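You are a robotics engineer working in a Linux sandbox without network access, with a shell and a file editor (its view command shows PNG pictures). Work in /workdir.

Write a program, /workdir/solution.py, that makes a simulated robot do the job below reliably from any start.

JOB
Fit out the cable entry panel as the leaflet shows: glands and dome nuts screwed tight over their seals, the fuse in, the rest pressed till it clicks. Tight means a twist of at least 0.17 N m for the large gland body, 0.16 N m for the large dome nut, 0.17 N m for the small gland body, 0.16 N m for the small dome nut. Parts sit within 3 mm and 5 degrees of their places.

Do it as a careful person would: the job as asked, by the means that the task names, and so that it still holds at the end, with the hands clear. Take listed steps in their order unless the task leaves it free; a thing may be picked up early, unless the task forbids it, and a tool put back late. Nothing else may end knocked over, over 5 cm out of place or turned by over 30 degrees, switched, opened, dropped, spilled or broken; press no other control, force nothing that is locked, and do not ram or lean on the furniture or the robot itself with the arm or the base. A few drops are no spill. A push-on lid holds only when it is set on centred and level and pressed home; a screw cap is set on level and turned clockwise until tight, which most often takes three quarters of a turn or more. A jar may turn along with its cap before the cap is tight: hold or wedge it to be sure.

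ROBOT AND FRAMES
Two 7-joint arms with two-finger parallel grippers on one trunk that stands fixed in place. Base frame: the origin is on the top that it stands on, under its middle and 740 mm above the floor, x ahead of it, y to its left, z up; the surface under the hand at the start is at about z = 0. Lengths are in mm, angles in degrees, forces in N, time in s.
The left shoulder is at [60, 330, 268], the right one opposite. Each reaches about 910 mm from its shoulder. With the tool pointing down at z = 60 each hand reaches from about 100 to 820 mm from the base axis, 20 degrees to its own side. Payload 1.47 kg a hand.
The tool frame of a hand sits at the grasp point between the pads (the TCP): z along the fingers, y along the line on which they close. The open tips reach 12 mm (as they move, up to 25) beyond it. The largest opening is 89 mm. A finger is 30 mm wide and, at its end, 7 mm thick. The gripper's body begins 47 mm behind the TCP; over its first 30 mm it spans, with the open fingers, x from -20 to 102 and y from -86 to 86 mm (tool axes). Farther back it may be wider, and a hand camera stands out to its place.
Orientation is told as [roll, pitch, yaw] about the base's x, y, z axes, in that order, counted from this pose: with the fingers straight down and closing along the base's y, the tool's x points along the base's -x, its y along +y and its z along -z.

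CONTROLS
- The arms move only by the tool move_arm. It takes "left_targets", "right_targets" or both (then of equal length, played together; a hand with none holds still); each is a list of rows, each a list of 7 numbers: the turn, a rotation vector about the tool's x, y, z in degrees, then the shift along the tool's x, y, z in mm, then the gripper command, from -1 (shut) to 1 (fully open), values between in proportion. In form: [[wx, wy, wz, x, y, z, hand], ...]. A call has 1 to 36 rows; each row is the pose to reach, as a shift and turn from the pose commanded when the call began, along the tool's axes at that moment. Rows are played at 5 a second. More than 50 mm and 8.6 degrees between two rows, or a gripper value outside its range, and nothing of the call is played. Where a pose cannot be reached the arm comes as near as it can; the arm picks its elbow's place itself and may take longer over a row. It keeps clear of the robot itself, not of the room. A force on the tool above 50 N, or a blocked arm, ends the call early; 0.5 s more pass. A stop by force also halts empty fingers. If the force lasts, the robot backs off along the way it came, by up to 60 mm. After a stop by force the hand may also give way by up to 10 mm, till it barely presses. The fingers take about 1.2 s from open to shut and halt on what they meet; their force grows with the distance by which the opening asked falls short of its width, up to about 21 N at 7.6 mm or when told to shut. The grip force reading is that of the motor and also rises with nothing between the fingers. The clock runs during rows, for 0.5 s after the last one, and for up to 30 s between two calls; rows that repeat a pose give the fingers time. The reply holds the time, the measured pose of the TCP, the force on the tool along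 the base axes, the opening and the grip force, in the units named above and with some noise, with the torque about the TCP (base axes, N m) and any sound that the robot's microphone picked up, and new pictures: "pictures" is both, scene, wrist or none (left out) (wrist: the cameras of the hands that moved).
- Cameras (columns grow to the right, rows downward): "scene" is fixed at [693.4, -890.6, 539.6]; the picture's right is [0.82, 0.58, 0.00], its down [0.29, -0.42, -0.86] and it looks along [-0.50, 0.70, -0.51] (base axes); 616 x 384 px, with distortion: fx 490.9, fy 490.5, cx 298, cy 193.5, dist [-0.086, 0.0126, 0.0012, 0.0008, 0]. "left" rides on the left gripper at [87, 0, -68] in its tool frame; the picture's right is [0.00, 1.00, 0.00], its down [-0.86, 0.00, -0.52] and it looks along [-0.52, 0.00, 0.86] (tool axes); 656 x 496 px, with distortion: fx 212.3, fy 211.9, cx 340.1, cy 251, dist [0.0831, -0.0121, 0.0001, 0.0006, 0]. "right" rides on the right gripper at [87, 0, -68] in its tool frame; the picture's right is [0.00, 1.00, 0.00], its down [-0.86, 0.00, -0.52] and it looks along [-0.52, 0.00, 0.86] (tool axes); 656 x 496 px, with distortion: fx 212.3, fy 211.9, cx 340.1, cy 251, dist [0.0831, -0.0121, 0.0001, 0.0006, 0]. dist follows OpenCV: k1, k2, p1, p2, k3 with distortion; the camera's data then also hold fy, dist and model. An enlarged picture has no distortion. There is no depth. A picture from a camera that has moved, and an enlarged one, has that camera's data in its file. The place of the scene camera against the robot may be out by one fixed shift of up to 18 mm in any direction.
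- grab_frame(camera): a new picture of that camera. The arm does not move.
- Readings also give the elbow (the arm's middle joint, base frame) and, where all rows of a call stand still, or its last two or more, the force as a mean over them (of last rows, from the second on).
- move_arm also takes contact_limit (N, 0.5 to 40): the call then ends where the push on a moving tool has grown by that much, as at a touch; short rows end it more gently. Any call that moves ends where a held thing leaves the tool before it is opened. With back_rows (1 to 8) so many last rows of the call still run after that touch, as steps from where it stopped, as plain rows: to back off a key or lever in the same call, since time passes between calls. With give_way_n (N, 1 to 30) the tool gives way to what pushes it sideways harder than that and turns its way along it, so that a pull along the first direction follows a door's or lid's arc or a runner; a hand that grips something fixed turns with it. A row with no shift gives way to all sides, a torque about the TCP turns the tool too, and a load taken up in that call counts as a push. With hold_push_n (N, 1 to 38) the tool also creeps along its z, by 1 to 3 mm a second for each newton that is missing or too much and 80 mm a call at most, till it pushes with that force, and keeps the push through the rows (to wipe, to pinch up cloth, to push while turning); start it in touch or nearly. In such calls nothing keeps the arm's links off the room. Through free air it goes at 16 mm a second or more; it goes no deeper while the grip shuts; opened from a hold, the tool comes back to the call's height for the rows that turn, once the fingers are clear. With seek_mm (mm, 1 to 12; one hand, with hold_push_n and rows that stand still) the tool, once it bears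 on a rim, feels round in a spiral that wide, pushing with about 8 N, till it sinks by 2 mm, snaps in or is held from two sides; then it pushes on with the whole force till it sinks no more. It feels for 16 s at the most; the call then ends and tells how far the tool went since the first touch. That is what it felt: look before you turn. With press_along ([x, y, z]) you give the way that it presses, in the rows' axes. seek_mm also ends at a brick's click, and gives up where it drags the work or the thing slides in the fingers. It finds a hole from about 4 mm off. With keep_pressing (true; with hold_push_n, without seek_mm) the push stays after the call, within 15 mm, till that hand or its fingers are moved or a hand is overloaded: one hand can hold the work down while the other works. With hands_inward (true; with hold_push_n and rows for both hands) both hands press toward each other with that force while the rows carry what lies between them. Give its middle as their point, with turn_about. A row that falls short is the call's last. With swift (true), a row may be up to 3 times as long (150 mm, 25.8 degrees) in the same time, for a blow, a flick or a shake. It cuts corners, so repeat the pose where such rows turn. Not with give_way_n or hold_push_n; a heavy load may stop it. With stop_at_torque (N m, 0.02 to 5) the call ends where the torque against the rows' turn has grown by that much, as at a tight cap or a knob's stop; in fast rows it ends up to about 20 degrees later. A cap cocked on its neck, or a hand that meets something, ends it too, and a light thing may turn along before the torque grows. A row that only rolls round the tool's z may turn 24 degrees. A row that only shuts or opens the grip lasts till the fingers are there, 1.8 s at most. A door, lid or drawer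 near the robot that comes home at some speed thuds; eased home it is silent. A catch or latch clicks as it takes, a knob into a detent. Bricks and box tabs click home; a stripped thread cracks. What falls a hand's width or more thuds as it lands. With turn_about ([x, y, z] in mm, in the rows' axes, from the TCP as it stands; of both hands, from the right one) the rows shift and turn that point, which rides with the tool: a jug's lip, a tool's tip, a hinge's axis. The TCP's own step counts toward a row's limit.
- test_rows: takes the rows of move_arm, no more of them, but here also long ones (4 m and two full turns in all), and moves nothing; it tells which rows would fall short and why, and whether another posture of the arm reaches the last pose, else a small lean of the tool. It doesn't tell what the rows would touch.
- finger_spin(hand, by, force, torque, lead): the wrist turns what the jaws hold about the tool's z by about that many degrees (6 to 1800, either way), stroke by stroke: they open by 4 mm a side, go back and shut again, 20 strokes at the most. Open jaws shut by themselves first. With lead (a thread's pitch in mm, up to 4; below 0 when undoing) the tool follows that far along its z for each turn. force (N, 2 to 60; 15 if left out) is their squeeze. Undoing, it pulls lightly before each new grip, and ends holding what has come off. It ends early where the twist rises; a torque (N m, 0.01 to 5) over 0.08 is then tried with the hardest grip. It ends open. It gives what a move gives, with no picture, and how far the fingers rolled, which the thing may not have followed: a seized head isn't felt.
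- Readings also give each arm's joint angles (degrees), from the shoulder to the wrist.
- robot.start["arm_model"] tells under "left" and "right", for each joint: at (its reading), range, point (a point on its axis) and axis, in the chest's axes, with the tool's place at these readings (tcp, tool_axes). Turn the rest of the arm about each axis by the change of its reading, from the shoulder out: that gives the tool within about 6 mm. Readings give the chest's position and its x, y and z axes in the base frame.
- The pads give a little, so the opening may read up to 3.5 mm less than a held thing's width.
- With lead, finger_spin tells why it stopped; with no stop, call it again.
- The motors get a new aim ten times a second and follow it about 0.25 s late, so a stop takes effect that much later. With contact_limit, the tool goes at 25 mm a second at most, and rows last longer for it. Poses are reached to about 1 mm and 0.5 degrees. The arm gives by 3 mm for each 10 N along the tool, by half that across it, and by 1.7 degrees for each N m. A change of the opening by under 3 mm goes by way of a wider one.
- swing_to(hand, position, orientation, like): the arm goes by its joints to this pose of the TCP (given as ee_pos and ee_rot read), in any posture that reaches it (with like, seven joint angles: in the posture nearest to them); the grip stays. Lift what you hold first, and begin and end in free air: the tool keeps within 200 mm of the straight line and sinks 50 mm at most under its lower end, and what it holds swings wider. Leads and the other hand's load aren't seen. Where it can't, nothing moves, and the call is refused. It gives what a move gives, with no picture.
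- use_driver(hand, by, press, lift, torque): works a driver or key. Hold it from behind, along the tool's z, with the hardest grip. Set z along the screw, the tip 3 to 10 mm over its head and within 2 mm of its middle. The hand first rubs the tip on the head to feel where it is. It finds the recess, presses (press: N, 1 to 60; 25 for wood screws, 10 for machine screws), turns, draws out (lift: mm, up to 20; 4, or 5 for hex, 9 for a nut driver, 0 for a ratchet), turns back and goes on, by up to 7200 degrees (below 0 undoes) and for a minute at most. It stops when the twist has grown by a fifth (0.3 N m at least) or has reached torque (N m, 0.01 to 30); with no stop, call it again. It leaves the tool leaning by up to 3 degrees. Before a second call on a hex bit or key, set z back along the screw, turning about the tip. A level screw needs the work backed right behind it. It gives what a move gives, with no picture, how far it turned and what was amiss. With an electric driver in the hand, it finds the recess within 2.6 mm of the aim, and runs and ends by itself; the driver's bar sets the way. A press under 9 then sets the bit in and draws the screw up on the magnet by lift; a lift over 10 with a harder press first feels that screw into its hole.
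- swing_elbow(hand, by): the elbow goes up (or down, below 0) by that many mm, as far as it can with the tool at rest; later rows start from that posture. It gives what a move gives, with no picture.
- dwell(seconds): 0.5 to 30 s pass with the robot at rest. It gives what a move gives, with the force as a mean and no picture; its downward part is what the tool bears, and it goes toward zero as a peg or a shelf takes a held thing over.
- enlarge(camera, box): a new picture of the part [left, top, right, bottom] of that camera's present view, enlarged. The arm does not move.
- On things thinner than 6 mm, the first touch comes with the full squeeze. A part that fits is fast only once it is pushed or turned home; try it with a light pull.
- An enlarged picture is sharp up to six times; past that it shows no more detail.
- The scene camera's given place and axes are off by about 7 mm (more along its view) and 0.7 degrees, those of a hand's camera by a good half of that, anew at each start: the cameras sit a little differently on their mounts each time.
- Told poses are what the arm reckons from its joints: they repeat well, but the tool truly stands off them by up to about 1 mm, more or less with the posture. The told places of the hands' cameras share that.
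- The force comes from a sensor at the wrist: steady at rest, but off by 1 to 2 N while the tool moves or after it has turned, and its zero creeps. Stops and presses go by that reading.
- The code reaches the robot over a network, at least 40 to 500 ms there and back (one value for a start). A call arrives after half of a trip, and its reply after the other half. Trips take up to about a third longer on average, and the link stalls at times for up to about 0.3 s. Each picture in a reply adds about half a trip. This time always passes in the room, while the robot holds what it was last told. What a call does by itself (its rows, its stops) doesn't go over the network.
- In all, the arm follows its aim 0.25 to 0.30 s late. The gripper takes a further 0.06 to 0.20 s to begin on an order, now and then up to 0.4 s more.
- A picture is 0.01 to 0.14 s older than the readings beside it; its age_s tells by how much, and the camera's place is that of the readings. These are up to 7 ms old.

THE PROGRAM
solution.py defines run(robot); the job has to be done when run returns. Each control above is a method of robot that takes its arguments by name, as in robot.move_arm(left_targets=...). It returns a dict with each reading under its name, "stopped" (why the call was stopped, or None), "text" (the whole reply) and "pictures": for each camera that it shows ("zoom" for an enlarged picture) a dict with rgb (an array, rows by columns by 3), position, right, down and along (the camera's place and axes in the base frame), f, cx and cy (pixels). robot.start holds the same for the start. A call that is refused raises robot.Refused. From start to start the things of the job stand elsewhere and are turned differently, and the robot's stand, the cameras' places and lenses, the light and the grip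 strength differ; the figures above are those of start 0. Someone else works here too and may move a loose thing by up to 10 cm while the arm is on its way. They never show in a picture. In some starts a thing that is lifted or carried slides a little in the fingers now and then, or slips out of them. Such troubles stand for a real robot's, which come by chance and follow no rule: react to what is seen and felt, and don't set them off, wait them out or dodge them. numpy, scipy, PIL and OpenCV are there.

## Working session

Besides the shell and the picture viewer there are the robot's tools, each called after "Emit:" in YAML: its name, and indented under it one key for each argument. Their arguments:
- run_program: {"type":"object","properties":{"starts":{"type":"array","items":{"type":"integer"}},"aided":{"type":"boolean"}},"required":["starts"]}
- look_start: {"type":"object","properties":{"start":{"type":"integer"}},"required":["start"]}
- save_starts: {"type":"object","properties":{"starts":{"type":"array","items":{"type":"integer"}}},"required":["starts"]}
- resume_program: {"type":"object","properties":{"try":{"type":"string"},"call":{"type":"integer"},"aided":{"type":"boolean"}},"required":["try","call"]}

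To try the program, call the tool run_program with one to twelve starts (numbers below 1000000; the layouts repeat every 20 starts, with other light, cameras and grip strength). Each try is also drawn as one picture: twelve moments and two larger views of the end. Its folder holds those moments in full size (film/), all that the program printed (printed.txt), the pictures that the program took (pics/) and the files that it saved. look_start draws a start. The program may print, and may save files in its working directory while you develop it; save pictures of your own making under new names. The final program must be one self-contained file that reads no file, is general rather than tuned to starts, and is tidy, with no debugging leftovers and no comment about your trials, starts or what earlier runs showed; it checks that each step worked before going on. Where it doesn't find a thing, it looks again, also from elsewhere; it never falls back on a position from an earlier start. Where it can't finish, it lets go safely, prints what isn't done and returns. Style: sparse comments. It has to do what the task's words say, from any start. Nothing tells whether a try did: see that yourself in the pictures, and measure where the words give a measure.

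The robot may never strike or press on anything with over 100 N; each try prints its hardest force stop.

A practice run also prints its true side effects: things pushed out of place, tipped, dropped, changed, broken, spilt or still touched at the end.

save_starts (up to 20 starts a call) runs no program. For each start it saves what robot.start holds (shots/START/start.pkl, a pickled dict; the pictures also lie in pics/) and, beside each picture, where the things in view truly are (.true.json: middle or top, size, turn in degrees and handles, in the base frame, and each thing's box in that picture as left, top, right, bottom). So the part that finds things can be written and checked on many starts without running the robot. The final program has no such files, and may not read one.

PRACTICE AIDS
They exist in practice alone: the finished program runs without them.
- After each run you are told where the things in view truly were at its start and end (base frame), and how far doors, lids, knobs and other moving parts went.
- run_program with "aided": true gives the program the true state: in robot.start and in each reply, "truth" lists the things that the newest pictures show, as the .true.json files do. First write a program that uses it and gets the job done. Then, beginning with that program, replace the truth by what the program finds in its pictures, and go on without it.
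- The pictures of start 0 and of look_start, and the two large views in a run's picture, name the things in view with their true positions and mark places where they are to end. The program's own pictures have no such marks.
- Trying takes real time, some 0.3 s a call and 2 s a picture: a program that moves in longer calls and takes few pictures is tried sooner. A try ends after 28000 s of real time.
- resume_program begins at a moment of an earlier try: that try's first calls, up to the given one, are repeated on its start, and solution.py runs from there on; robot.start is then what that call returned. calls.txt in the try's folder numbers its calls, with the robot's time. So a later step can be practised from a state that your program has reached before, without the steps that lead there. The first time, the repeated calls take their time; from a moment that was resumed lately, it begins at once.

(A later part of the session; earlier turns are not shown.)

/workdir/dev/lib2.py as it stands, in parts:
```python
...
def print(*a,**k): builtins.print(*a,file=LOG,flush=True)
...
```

```bash
cd /workdir; ls; ls dev runs
```

```text
dev
pics
runs
shots
solution.py
start0
v
dev:
fitpanel.py
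fitpanel2.py
lib0.py
lib1.py
lib2.py
mont.py
short.py

runs:
002_start4
003_start10
004_start10
005_start10
006_start10
007_start10
008_start10
009_start10
010_start10
010_start7
012_start10
012_start30
```

```bash
cd /workdir; cat dev/lib0.py dev/lib1.py dev/lib2.py; cat dev/mont.py; cat dev/fitpanel2.py
```

```text
import numpy as np, pickle, time
from PIL import Image
from scipy.spatial.transform import Rotation as Rot
R0=np.diag([-1.,1,-1])
def rot(rpy): return Rot.from_euler('xyz',rpy,degrees=True).as_matrix()@R0
class Bot:
    def __init__(s,robot):
        s.r=robot; s.last=robot.start; s.grip={'left':1.,'right':1.}; s.log=[]
        s.truth={}
        s.upd(robot.start)
    def upd(s,r):
        for t in r.get('truth') or []: s.truth[t['name']]=t
        if 'left_ee_pos' in r: s.last=r
        return r
    def pose(s,h): return np.array(s.last[h+'_ee_pos']),rot(s.last[h+'_ee_rot'])
    def rows(s,h,p,R,g=None,step=35,astep=8):
        p0,Ra=s.pose(h)
        d=Ra.T@(np.array(p)-p0); w=Rot.from_matrix(Ra.T@R).as_rotvec(degrees=True)
        n=max(1,int(np.ceil(max(np.linalg.norm(d)/step,np.linalg.norm(w)/astep))))
        if g is not None: s.grip[h]=g
        return [[*map(float,w*k/n),*map(float,d*k/n),s.grip[h]] for k in range(1,n+1)]
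    def go(s,h,p,rpy=None,g=None,step=35,R=None,**kw):
        if R is None: R=rot(rpy) if rpy is not None else s.pose(h)[1]
        rows=s.rows(h,p,R,g,step)
        if len(rows)>36: rows=[rows[int(i)] for i in np.linspace(len(rows)/36-1,len(rows)-1,36)]
        r=s.upd(s.r.move_arm(**{h+'_targets':rows},**kw))
        s.say(h,'go',np.round(p,1),r)
        return r
    def call(s,h,name,**kw):
        r=s.upd(getattr(s.r,name)(**kw)); s.say(h,name,{k:v for k,v in kw.items() if 'targets' not in k},r); return r
    def say(s,h,a,b,r):
        extra=[l for l in r['text'].split('\n') if not l.startswith(('left_','right_','t:','chest'))]
        print(a,b,'-> t',r['t'],r[h+'_ee_pos'],r[h+'_ee_rot'],'F',r[h+'_contact_force'],'M',r[h+'_moment'],'o',r[h+'_opening'],r[h+'_finger_force'],'q7',r[h+'_joint angles'][6],r['stopped'],extra,flush=True)
    def frame(s,c):
        r=s.upd(s.r.grab_frame(camera=c)); return r['pictures'][c]
    def zoom(s,c,cam,P,z=6):
        u=project(cam,np.array([P]))[0]
        H,W=cam['rgb'].shape[:2]
        w,hh=W/z/2,H/z/2
        u=np.clip(u,[w,hh],[W-w,H-hh])
        r=s.upd(s.r.enlarge(camera=c,box=[float(x) for x in (u[0]-w,u[1]-hh,u[0]+w,u[1]+hh)]))
        return r['pictures']['zoom']
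def project(c,P):
    q=(np.asarray(P,float)-c['position'])@np.array([c['right'],c['down'],c['along']]).T
    x,y=q[:,0]/q[:,2],q[:,1]/q[:,2]
    k1,k2,p1,p2,k3=c.get('dist',[0]*5)
    r2=x*x+y*y; k=1+k1*r2+k2*r2*r2+k3*r2**3
    xd=x*k+2*p1*x*y+p2*(r2+2*x*x); yd=y*k+p1*(r2+2*y*y)+2*p2*x*y
    return np.stack([c['f']*xd+c['cx'],c.get('fy',c['f'])*yd+c['cy']],1)
def tip(o): return 12+np.sqrt(55**2-(35.465-(88.8-o)/2)**2)-42.04
def gcmd(o): return float(np.clip(o/44.4-1,-1,1))
PANEL={10:(292.04,133.82,-135.01)}
HOLES={'M32':(-85,4),'M25':(-18,4),'ON':(38,28),'FUSE':(38,-22),'DATA':(92,-24),'IN':(92,28)}
def onpanel(q,xy,z):
    a=np.radians(q[2]); return np.array([q[0]+xy[0]*np.cos(a)-xy[1]*np.sin(a),q[1]+xy[0]*np.sin(a)+xy[1]*np.cos(a),z])
class Bot(Bot):
    def __init__(s,robot):
        super().__init__(robot); s.cmd={}
    def rows(s,h,p,R,g=None,step=35,astep=8):
        p0,Ra=s.cmd.get(h) or s.pose(h)
        d=Ra.T@(np.array(p)-p0); w=Rot.from_matrix(Ra.T@R).as_rotvec(degrees=True)
        n=max(1,int(np.ceil(max(np.linalg.norm(d)/step,np.linalg.norm(w)/astep))))
        if g is not None: s.grip[h]=g
        return [[*map(float,w*k/n),*map(float,d*k/n),s.grip[h]] for k in range(1,n+1)]
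    def go(s,h,p,rpy=None,g=None,step=35,R=None,**kw):
        if R is None: R=rot(rpy) if rpy is not None else (s.cmd.get(h) or s.pose(h))[1]
        kw.setdefault('pictures','none')
        r=super().go(h,p,None,g,step,R,**kw)
        s.cmd[h]=None if r['stopped'] else (np.array(p,float),R)
        return r
    def call(s,h,name,**kw):
        s.cmd[h]=None
        return super().call(h,name,**kw)
    def push(s,h,F,n=5,**kw):
        return s.call(h,'move_arm',**{h+'_targets':[[0,0,0,0,0,0,s.grip[h]]]*n},hold_push_n=F,pictures='none',**kw)
    def say(s,h,a,b,r):
        extra=[l for l in r['text'].split('\n') if not l.startswith(('left_','right_','t:','chest','left joints','right joints','stopped'))]
        if isinstance(b,dict): b={k:v for k,v in b.items() if k not in('pictures','hand')}
        print(a,b,'>',r['t'],r[h+'_ee_pos'],r[h+'_ee_rot'],'F',r[h+'_contact_force'],'M',r[h+'_moment'],'o',r[h+'_opening'],r[h+'_finger_force'],(r['stopped'] or '')[:70],extra or '',flush=True)
    def tr(s,n):
        t=s.truth.get(n); print('   TRUTH',n,t and (t['centre'],t['yaw'],t['tilt'],t['foot_top_z']))
import builtins
LOG=open('log.txt','w')
def print(*a,**k): builtins.print(*a,file=LOG,flush=True)
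T10={'large gland body':(293,322),'large dome nut':(473,199),'small gland body':(461,302),'small dome nut':(575,349),'mains inlet':(141,28),'green indicator':(231,-60),'white grommet':(182,-159),'fuse holder':(304,-28),'leaflet':(561,-20),'blue gland seal':(474,359)}
def panel_from(T):
    ns=[n for n in T10 if n in T]; A=np.array([T10[n] for n in ns],float); B=np.array([T[n]['centre'][:2] for n in ns])
    a=(A-A.mean(0))@[1,1j]; b=(B-B.mean(0))@[1,1j]; w=(b*a.conj()).sum(); w/=abs(w)
    z=((np.array(PANEL[10][:2])-A.mean(0))@[1,1j])*w+B.mean(0)@[1,1j]
    print('fit',np.abs(a*w-b).max(),np.degrees(np.angle(w)))
    return (z.real,z.imag,PANEL[10][2]+np.degrees(np.angle(w)))
import sys,glob
from PIL import Image, ImageDraw
def mont(files,out='v/a.png',cols=3,scale=1.0):
    ims=[Image.open(f).convert('RGB') for f in files]
    w=int(max(i.width for i in ims)*scale); h=int(max(i.height for i in ims)*scale)
    rows=(len(ims)+cols-1)//cols
    W=Image.new('RGB',(w*cols,h*rows))
    for k,(im,f) in enumerate(zip(ims,files)):
        im=im.resize((int(im.width*scale),int(im.height*scale)),Image.LANCZOS)
        ImageDraw.Draw(im).text((3,3),f.split('/')[-1][:-4],fill=(255,255,0))
        W.paste(im,((k%cols)*w,(k//cols)*h))
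    W.save('/workdir/'+out)
if __name__=='__main__':
    mont(sys.argv[3:],cols=int(sys.argv[1]),scale=float(sys.argv[2]))
import sys; sys.path.insert(0,'/workdir/dev')
from fitpanel import *
from scipy.optimize import least_squares
from scipy.ndimage import map_coordinates
st=pickle.load(open('/workdir/shots/10/start.pkl','rb'))
c=st['pictures']['left']; R=rot(st['left_ee_rot']); print('nominal',R.T@(c['position']-st['left_ee_pos']),R.T@c['along'],R.T@c['right'])
def corr(c,e):
    A=np.array([c['right'],c['down'],c['along']]).T
    d=dict(c); d['position']=c['position']+A@e[:3]; B=A@Rot.from_rotvec(np.radians(e[3:6])).as_matrix()
    d['right'],d['down'],d['along']=B.T; d['f']=c['f']*(1+e[6]); return d
g0=np.array([-85,4,16, -18,4,12.5, 38,28,8, 38,-22,6.5, 92,-24,11, 92,28,14,10,5.5,135,60.])
def model(g):
    P=[];N=[];I=[]
    for k in range(5):
        x,y,r=g[3*k:3*k+3]; a=np.linspace(0,2*np.pi,40,endpoint=False); n=np.stack([np.cos(a),np.sin(a)],1)
        P.append([x,y]+r*n); N.append(n); I+=[k]*40
    x,y,a,b,ch=g[15:20]
    def seg(p,q,n,k):
        p,q=np.array(p),np.array(q); t=np.linspace(.15,.85,n)[:,None]; d=(q-p)/np.linalg.norm(q-p)
        P.append(p+t*(q-p)); N.append(np.tile([d[1],-d[0]],(n,1))); I.extend([k]*n)
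    pts=[(x-a,y-b),(x+a,y-b),(x+a,y+b-ch),(x+a-ch,y+b),(x-a+ch,y+b),(x-a,y+b-ch)]
    for i,n in enumerate([10,6,3,6,3,6]): seg(pts[i],pts[(i+1)%6],n,5)
    L,W=g[20:22]
    seg((L,-W),(-L,-W),40,6); seg((-L,W),(L,W),40,6)
    for s in(1,-1):
        seg((s*L,s*W),(s*L,s*20),8,6); seg((s*L,-s*20),(s*L,-s*W),8,6)
    return np.vstack(P),np.vstack(N),np.array(I)
def world(P,q):
    a=np.radians(q[2]); M=np.array([[np.cos(a),-np.sin(a)],[np.sin(a),np.cos(a)]])
    return np.c_[P@M.T+q[:2],np.full(len(P),q[3])]
def unproj(c,u,z):
    d=np.c_[(u[:,0]-c['cx'])/c['f'],(u[:,1]-c['cy'])/c['f'],np.ones(len(u))]@np.array([c['right'],c['down'],c['along']])
    return c['position']+d*((z-c['position'][2])/d[:,2])[:,None]
def meas(c,q,g,rng):
    P,N,I=model(g); s=np.arange(-rng,rng+.01,.1)
    Q=world((P[:,None]+s[None,:,None]*N[:,None]).reshape(-1,2),q); u=project(c,Q)
    G=cv2.GaussianBlur(np.sqrt(c['rgb'].astype(np.float32)[...,[0,2]].mean(2)),(0,0),.7)
    v=map_coordinates(G,[u[:,1],u[:,0]],order=1,cval=np.nan).reshape(len(P),-1)
    d=np.gradient(v,axis=1); d=cv2.GaussianBlur(np.nan_to_num(d),(9,1),0); ok=~np.isnan(v).any(1)
    j=d.argmax(1); ok&=(d.max(1)>0.08)&(j>0)&(j<len(s)-1)
    return ok,u.reshape(len(P),-1,2)[np.arange(len(P)),j]
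q0=np.array([310,110,-135,43.]); q0[:2]=world(np.array([[-4,-30.]]),q0)[0,:2]
e=np.zeros(7); q=q0.copy(); g=g0.copy()
Ms=[]
for v in V:
    c=v[2]; best=None
    G=np.sqrt(c['rgb'].astype(np.float32)[...,[0,2]].mean(2)); P,N,I=model(g)
    for dx in np.arange(-14,14.1,1):
        for dy in np.arange(-14,14.1,1):
            qq=q0+[dx,dy,0,0]; a=project(c,world(P+1.5*N,qq)); b=project(c,world(P-1.5*N,qq))
            sc=np.nansum(map_coordinates(G,a.T[::-1],order=0,cval=np.nan)-map_coordinates(G,b.T[::-1],order=0,cval=np.nan))
            if best is None or sc>best[0]: best=(sc,qq)
    Ms.append(meas(c,best[1],g,2.5))
def res(x,split=False):
    e,q,g=x[:7],x[7:11],x[11:]; P,N,I=model(g); W=world(P,q); Nw=world(N,[0,0,q[2],0]); out=[]
    for v,(ok,u) in zip(V,Ms):
        X=unproj(corr(v[2],e),u[ok],q[3]); out.append(((X-W[ok])*Nw[ok]).sum(1))
    if split: return out
    return np.concatenate(out+[[e[6]*FW]])
for FW in (1e4,1e4,1e4,1):
    x=least_squares(res,np.r_[e,q,g],loss='soft_l1',f_scale=.2,x_scale='jac').x; e,q,g=x[:7],x[7:11],x[11:]
    print(np.round(e,4),np.round(q,2),[(round(np.median(abs(r)),2),len(r)) for r in res(x,True)]); print(np.round(g,2))
    Ms=[meas(corr(v[2],e),q,g,1.5) for v in V]
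```

View /workdir/start0/pics/000_scene.png

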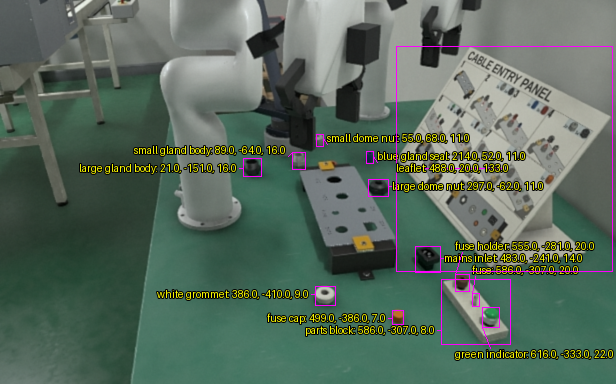

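```bash
cd /workdir; python3 dev/mont.py 3 0.8 runs/005_start10/pics/022*.png runs/007_start10/pics/{050,070,091,113,131}*.png runs/012_start10/pics/{011,063,089,114,132,031}*.png; ls runs/004_start10/pics | head -40; cat shots/0/pics/000_scene.true.json | head -c 2500
```

```text
000_left.json
000_left.png
000_right.json
000_right.png
000_scene.json
000_scene.png
002_left.json
002_left.png
004_zoom.json
004_zoom.png
005_left.json
005_left.png
006_zoom.json
006_zoom.png
007_left.json
007_left.png
008_zoom.json
008_zoom.png
009_left.json
009_left.png
011_zoom.json
011_zoom.png
012_left.json
012_left.png
013_zoom.json
013_zoom.png
014_left.json
014_left.png
016_zoom.json
016_zoom.png
017_left.json
017_left.png
018_zoom.json
018_zoom.png
019_left.json
019_left.png
020_zoom.json
020_zoom.png
021_left.json
021_left.png
{"time_s": 0.0, "things": [{"name": "blue gland seal", "centre": [214.0, 52.0, 11.0], "size": [18.0, 18.0, 22.0], "yaw": -67.0, "tilt": 0, "foot_top_z": [0.0, 22.0], "box": [366, 151, 373, 163]}, {"name": "fuse", "centre": [586.0, -307.0, 20.0], "size": [6.0, 6.0, 32.0], "yaw": -41.0, "tilt": 0, "foot_top_z": [4.0, 36.0], "box": [472, 293, 479, 306]}, {"name": "large gland body", "centre": [21.0, -151.0, 16.0], "size": [43.0, 37.0, 31.0], "yaw": -25.0, "tilt": 0, "foot_top_z": [0.0, 31.0], "box": [243, 158, 261, 176]}, {"name": "large dome nut", "centre": [297.0, -62.0, 11.0], "size": [43.0, 37.0, 21.0], "yaw": -34.0, "tilt": 0, "foot_top_z": [0.0, 21.0], "box": [368, 179, 388, 196]}, {"name": "small gland body", "centre": [89.0, -64.0, 16.0], "size": [35.0, 30.0, 31.0], "yaw": -59.0, "tilt": 0, "foot_top_z": [0.0, 31.0], "box": [292, 152, 305, 169]}, {"name": "small dome nut", "centre": [55.0, 68.0, 11.0], "size": [35.0, 30.0, 21.0], "yaw": -55.0, "tilt": 0,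 "foot_top_z": [0.0, 21.0], "box": [316, 134, 323, 146]}, {"name": "mains inlet", "centre": [483.0, -241.0, 14.0], "size": [36.0, 28.0, 27.0], "yaw": -34.0, "tilt": 0, "foot_top_z": [0.0, 27.0], "box": [415, 246, 440, 272]}, {"name": "green indicator", "centre": [616.0, -333.0, 22.0], "size": [22.0, 22.0, 36.0], "yaw": -41.0, "tilt": 0, "foot_top_z": [4.0, 40.0], "box": [482, 307, 499, 327]}, {"name": "white grommet", "centre": [386.0, -410.0, 9.0], "size": [30.0, 30.0, 17.0], "yaw": -35.0, "tilt": 0, "foot_top_z": [0.0, 17.0], "box": [315, 286, 335, 305]}, {"name": "fuse holder", "centre": [555.0, -281.0, 20.0], "size": [20.0, 20.0, 31.0], "yaw": -41.0, "tilt": 0, "foot_top_z": [4.0, 35.0], "box": [455, 274, 469, 291]}, {"name": "fuse cap", "centre": [499.0, -386.0, 7.0], "size": [16.0, 16.0, 14.0], "yaw": -79.0, "tilt": 0, "foot_top_z": [0.0, 14.0], "box": [392, 310, 403, 324]}, {"name": "leaflet", "centre": [488.0, 20.0, 133.0], "size": [420.0, 193.0, 265.0], "yaw": -42.0, "tilt": 0, "foot_top_z": [0.0, 265.0], "box": [396, 46, 612, 271]}, {"name": "parts block", "centre": [586.0, -307.0, 8.0], "size": [120.0, 40.0, 16.0], "yaw": -41.0, "tilt": 0, "foot_top_z": [0.0, 16.0], "box": [441, 279, 510, 344]}]}
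```

View /workdir/v/a.png

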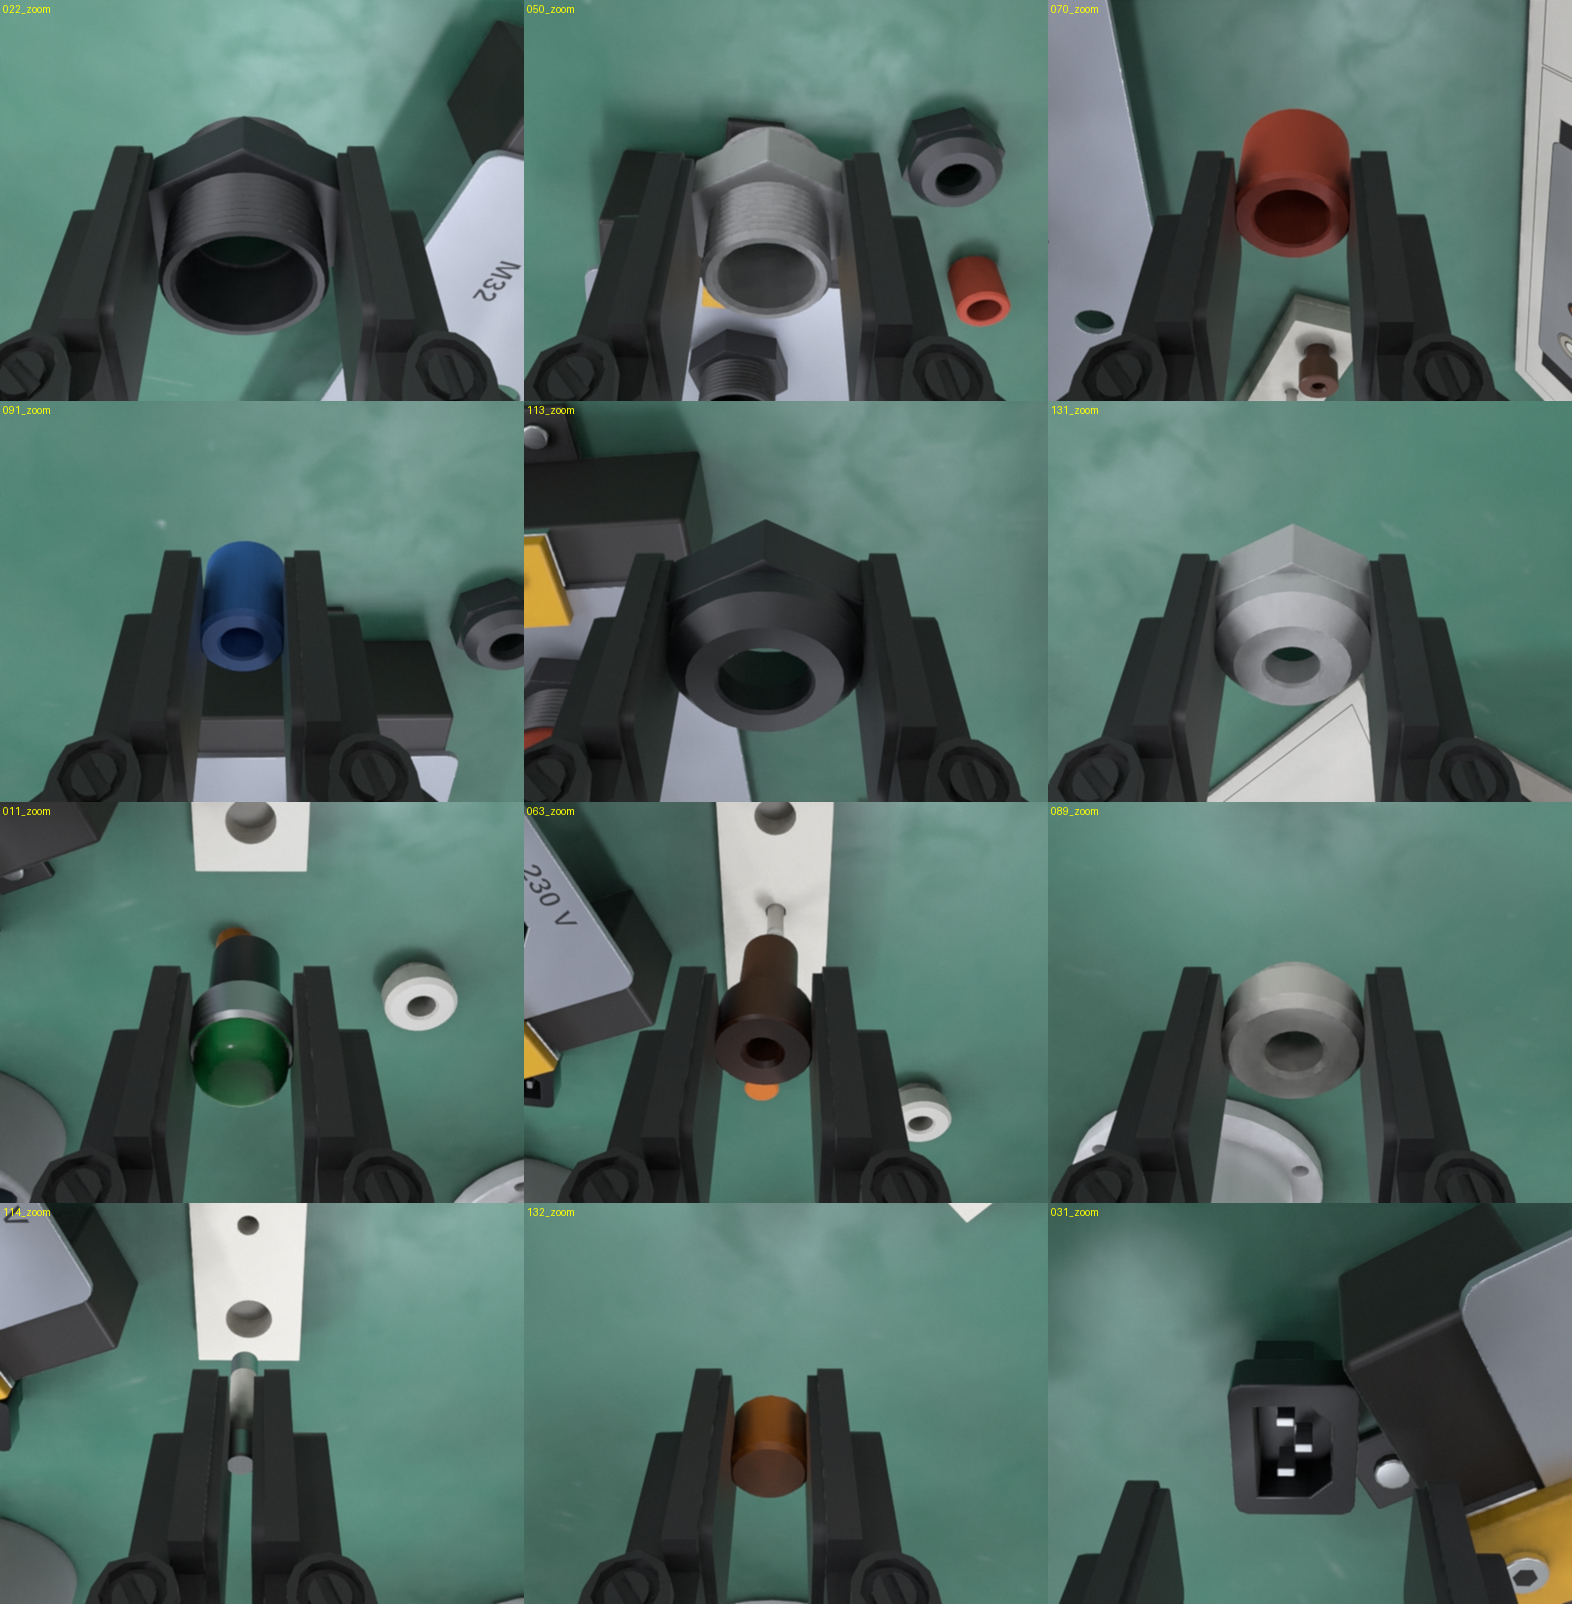

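```bash
cd /workdir; cat > dev/layouts.py <<'E'
import json,glob,pickle,numpy as np,cv2
L={}
for s in list(range(22))+[30,50,70]:
    for f in glob.glob(f'/workdir/shots/{s}/pics/*.true.json'):
        for t in json.load(open(f))['things']: L.setdefault(s%20,{})[t['name']]=t
if __name__=='__main__':
    S=.36; W,H=int(1300*S),int(900*S)
    big=np.full((H*5,W*4,3),255,np.uint8)
    col={'large gland body':(0,0,0),'large dome nut':(60,60,60),'small gland body':(150,150,150),'small dome nut':(180,180,180),'red gland seal':(0,0,255),'blue gland seal':(255,0,0),'mains inlet':(128,0,128),'white grommet':(200,200,0),'fuse cap':(0,128,255),'green indicator':(0,200,0),'fuse holder':(20,60,120)}
    for s in range(20):
        im=np.full((H,W,3),255,np.uint8)
        px=lambda x,y:(int((650-y)*S),int((800-x)*S))
        for c,r in(((0,0),45),((60,330),63),((60,-330),63)): cv2.circle(im,px(*c),int(r*S),(0,0,0),1)
        for n,t in L[s].items():
            c=t['centre']
            if n in('leaflet','parts block'):
                a=np.radians(t['yaw']); M=np.array([[np.cos(a),-np.sin(a)],[np.sin(a),np.cos(a)]])
                P=np.array([[1,1],[1,-1],[-1,-1],[-1,1]])*np.array(t['size'][:2])/2@M.T+c[:2]
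                cv2.polylines(im,[np.array([px(*p) for p in P])],True,(100,100,100),1)
            elif n in col: cv2.circle(im,px(*c[:2]),int(t['size'][0]/2*S)+1,col[n],-1)
        cv2.putText(im,f'{s} n={len(L[s])}',(5,15),0,.5,(0,0,0)); cv2.rectangle(im,(0,0),(W-1,H-1),(0,0,0))
        big[s//4*H:s//4*H+H,s%4*W:s%4*W+W]=im
    cv2.imwrite('/workdir/v/a.png',big)
E
python3 dev/layouts.py; python3 -c "
import pickle,numpy as np
s=pickle.load(open('/workdir/shots/0/start.pkl','rb'))
import json
print(json.dumps(s['arm_model'])[:2500]); print(s['text'][:1500]); print(s.keys())
for k in range(20):
    s=pickle.load(open(f'/workdir/shots/{k}/start.pkl','rb')); print(k,s['left_ee_pos'],s['right_ee_pos'],s['left_joint angles'],s['right_joint angles'],np.round(s['pictures']['scene']['position']))
"
```

```text
{"left": {"at": [44.63, 3.5, 4.06, 100.05, -0.27, 76.41, -131.29], "range": [[-175.0, 175.0], [-116.0, 118.0], [-175.0, 175.0], [-3.0, 181.0], [-175.0, 175.0], [-95.0, 178.0], [-175.0, 175.0]], "point": [[60.0, 330.0, 0.0], [60.0, 330.0, 0.0], [72.7, 317.4, 292.5], [107.3, 278.1, 289.3], [339.1, 14.3, 284.4], [339.1, 14.3, 284.4], [389.3, -42.8, 187.5]], "axis": [[0.0, 0.0, -1.0], [0.7026, 0.7116, 0.0], [-0.0434, 0.0429, -0.9981], [0.7511, 0.6602, -0.0043], [-0.6411, 0.7309, 0.2342], [0.7518, 0.6594, 0.0003], [-0.0008, 0.0005, 1.0]], "slides": [false, false, false, false, false, false, false], "tcp": [389.4, -42.9, 37.7], "tool_axes": [[-1.0, 0.0007, -0.0008], [0.0007, 1.0, -0.0005], [0.0008, -0.0005, -1.0]]}, "right": {"at": [-56.47, -27.76, 30.89, 125.64, 13.97, 79.02, 148.66], "range": [[-175.0, 175.0], [-116.0, 118.0], [-175.0, 175.0], [-3.0, 181.0], [-175.0, 175.0], [-95.0, 178.0], [-175.0, 175.0]], "point": [[60.0, -330.0, 0.0], [60.0, -330.0, 0.0], [-15.4, -216.2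, 259.3], [29.1, -234.6, 280.3], [338.4, -400.6, 288.7], [338.4, -400.6, 288.7], [403.2, -440.3, 191.7]], "axis": [[0.0, 0.0, 1.0], [0.8336, 0.5524, 0.0], [-0.2573, 0.3883, 0.8849], [0.4644, 0.8527, -0.2391], [0.8386, -0.5102, -0.1908], [0.5194, 0.8545, -0.0022], [-0.0015, -0.0017, -1.0]], "slides": [false, false, false, false, false, false, false], "tcp": [403.0, -440.5, 41.9], "tool_axes": [[-1.0, -0.0009, 0.0015], [-0.0009, 1.0, -0.0017], [-0.0015, -0.0017, -1.0]]}}
t: 0.0
left_ee_pos: [389.2, -42.9, 305.6]
left_ee_rot: [0.0, 0.0, -0.1]
left_contact_force: [0.0, 0.0, 0.0]
left_moment: [0.0, 0.0, 0.0]
left_opening: 88.8
left_finger_force: 0.0
left_joint angles: [44.6, 3.5, 4.1, 100.1, -0.3, 76.4, -131.3]
left_elbow: [106.8, 278.1, 557.1]
right_ee_pos: [402.9, -440.6, 309.9]
right_ee_rot: [-0.1, 0.1, 0.0]
right_contact_force: [0.0, 0.0, 0.0]
right_moment: [0.0, 0.0, 0.0]
right_opening: 88.8
right_finger_force: 0.1
right_joint angles: [-56.5, -27.8, 30.9, 125.6, 14.0, 79.0, 148.7]
right_elbow: [29.1, -234.7, 548.1]
chest position: [-0.1, -0.0, 268.0]
chest axes: [[1.0, -0.0002, 0.0], [0.0002, 1.0, 0.0], [0.0, 0.0, 1.0]]
dict_keys(['stopped', 'text', 't', 'left_ee_pos', 'left_ee_rot', 'left_contact_force', 'left_moment', 'left_opening', 'left_finger_force', 'left_joint angles', 'left_elbow', 'right_ee_pos', 'right_ee_rot', 'right_contact_force', 'right_moment', 'right_opening', 'right_finger_force', 'right_joint angles', 'right_elbow', 'chest position', 'chest axes', 'pictures', 'arm_model'])
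0 [389.2, -42.9, 305.6] [402.9, -440.6, 309.9] [44.6, 3.5, 4.1, 100.1, -0.3, 76.4, -131.3] [-56.5, -27.8, 30.9, 125.6, 14.0, 79.0, 148.7] [ 693. -891.  540.]
1 [433.4, 472.2, 269.7] [385.1, 70.3, 333.8] [-61.4, -18.7, 35.9, 125.2, 11.5, 70.5, 149.2] [45.7, 7.4, 5.6, 90.7, -0.7, 81.9, -128.6] [654. 927. 373.]
2 [462.6, -17.4, 305.8] [665.2, -329.8, 216.3] [35.8, 10.4, 5.7, 91.4, -1.1, 78.2, -138.3] [34.9, 36.0, -49.1, 81.3, 27.4, 75.0, 164.2] [ 552. -962.  401.]
3 [391.6, 8.2, 265.4] [408.2, -493.8, 261.7] [41.5, -2.7, 2.6, 113.7, 0.2, 69.0, -136.0] [-65.5, -21.9, 35.3, 128.9, 13.3, 69.8, 143.1] [ 682. -987.  354.]
4 [497.3, 109.7, 282.0] [384.5, -256.7, 336.2] [14.3, 2.3, 12.7, 105.4, -0.5, 72.4, -152.8] [63.0, -37.5, -35.7, 124.7, -20.5, 87.4, -145.4] [ 649. -906.  451.]
5 [400.3, 449.3, 266.7] [458.5, 64.0, 272.8] [-61.8, -28.5, 35.6, 132.0, 16.9, 72.5, 145.2] [40.9, 16.5, 4.5, 88.7, -1.3, 74.9, -134.5] [ 537. 1005.  440.]
6 [462.9, -5.1, 345.9] [665.3, -330.1, 215.8] [34.4, 9.4, 6.0, 86.1, -1.0, 84.5, -139.5] [33.6, 35.2, -47.0, 81.4, 26.0, 74.6, 164.9] [ 751. -920.  317.]
7 [379.1, 503.6, 326.6] [454.9, 87.4, 294.8] [-62.4, -25.9, 26.9, 122.6, 11.5, 80.9, 140.6] [43.5, 19.6, 3.9, 80.8, -1.3, 79.6, -132.6] [ 451. 1380.  548.]
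8 [462.9, -10.2, 311.2] [479.1, -441.1, 332.1] [28.4, 9.7, 13.1, 91.7, -2.2, 78.8, -138.3] [-64.1, -12.8, 43.8, 109.3, 9.0, 80.1, 157.6] [ 651. -908.  351.]
9 [462.0, 27.3, 320.3] [392.5, -347.7, 307.8] [26.9, 4.7, 10.6, 96.3, -0.9, 79.1, -142.4] [72.0, -54.6, -48.2, 127.5, -37.5, 94.5, -144.2] [ 629. -894.  500.]
10 [349.2, 401.1, 350.7] [493.7, -26.9, 358.8] [-52.6, -40.2, 25.5, 127.2, 16.3, 90.2, 147.5] [18.1, 11.4, 19.6, 82.1, -3.8, 87.1, -142.5] [204. 963. 516.]
11 [463.0, -10.9, 311.5] [435.4, -459.1, 284.7] [31.7, 9.7, 9.5, 91.6, -1.6, 78.9, -138.7] [-69.6, -22.7, 43.3, 123.3, 15.9, 74.2, 147.0] [ 557. -947.  423.]
12 [319.5, 25.4, 364.3] [435.3, -279.9, 296.7] [41.1, -14.9, 7.1, 110.0, 1.8, 84.8, -132.1] [83.5, -43.7, -55.3, 122.7, -34.7, 86.6, -140.3] [ 351. -938.  463.]
13 [462.5, -7.8, 282.9] [414.0, -489.0, 313.5] [28.0, 9.5, 13.1, 96.5, -2.2, 74.3, -138.5] [-59.8, -20.9, 29.9, 120.7, 10.5, 77.8, 146.2] [  640. -1027.   428.]
14 [392.4, 407.7, 352.2] [456.4, 77.9, 278.5] [-57.9, -32.9, 32.2, 121.0, 16.8, 87.8, 149.4] [42.8, 18.2, 3.7, 85.3, -1.2, 76.5, -133.4] [ 568. 1265.  659.]
15 [404.1, 497.6, 258.8] [454.4, 87.9, 302.0] [-48.6, -19.1, 20.2, 129.9, 6.9, 68.3, 148.2] [43.7, 19.6, 3.7, 79.5, -1.3, 80.8, -132.6] [ 411. 1107.  332.]
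16 [344.9, 536.0, 335.7] [385.7, 71.3, 322.3] [-56.4, -25.9, 16.1, 123.0, 7.0, 82.1, 137.2] [47.4, 7.5, 3.9, 92.4, -0.6, 80.1, -128.8] [604. 949. 427.]
17 [421.6, 482.8, 306.0] [383.9, 77.0, 328.8] [-70.7, -22.9, 40.0, 120.8, 14.8, 77.6, 143.7] [47.3, 8.2, 4.5, 90.5, -0.6, 81.3, -128.1] [ 590. 1304.  661.]
18 [544.7, 19.9, 278.6] [433.6, -330.5, 277.5] [12.0, 21.5, 26.2, 83.0, -9.6, 77.8, -141.4] [52.1, -29.2, -43.1, 128.0, -20.2, 75.2, -161.7] [ 806. -760.  520.]
19 [387.3, 58.7, 266.0] [381.0, -262.9, 300.2] [34.4, -9.9, 4.9, 121.3, 0.8, 68.6, -141.1] [61.9, -39.6, -37.1, 131.5, -22.8, 82.5, -145.1] [  508. -1252.   544.]
```

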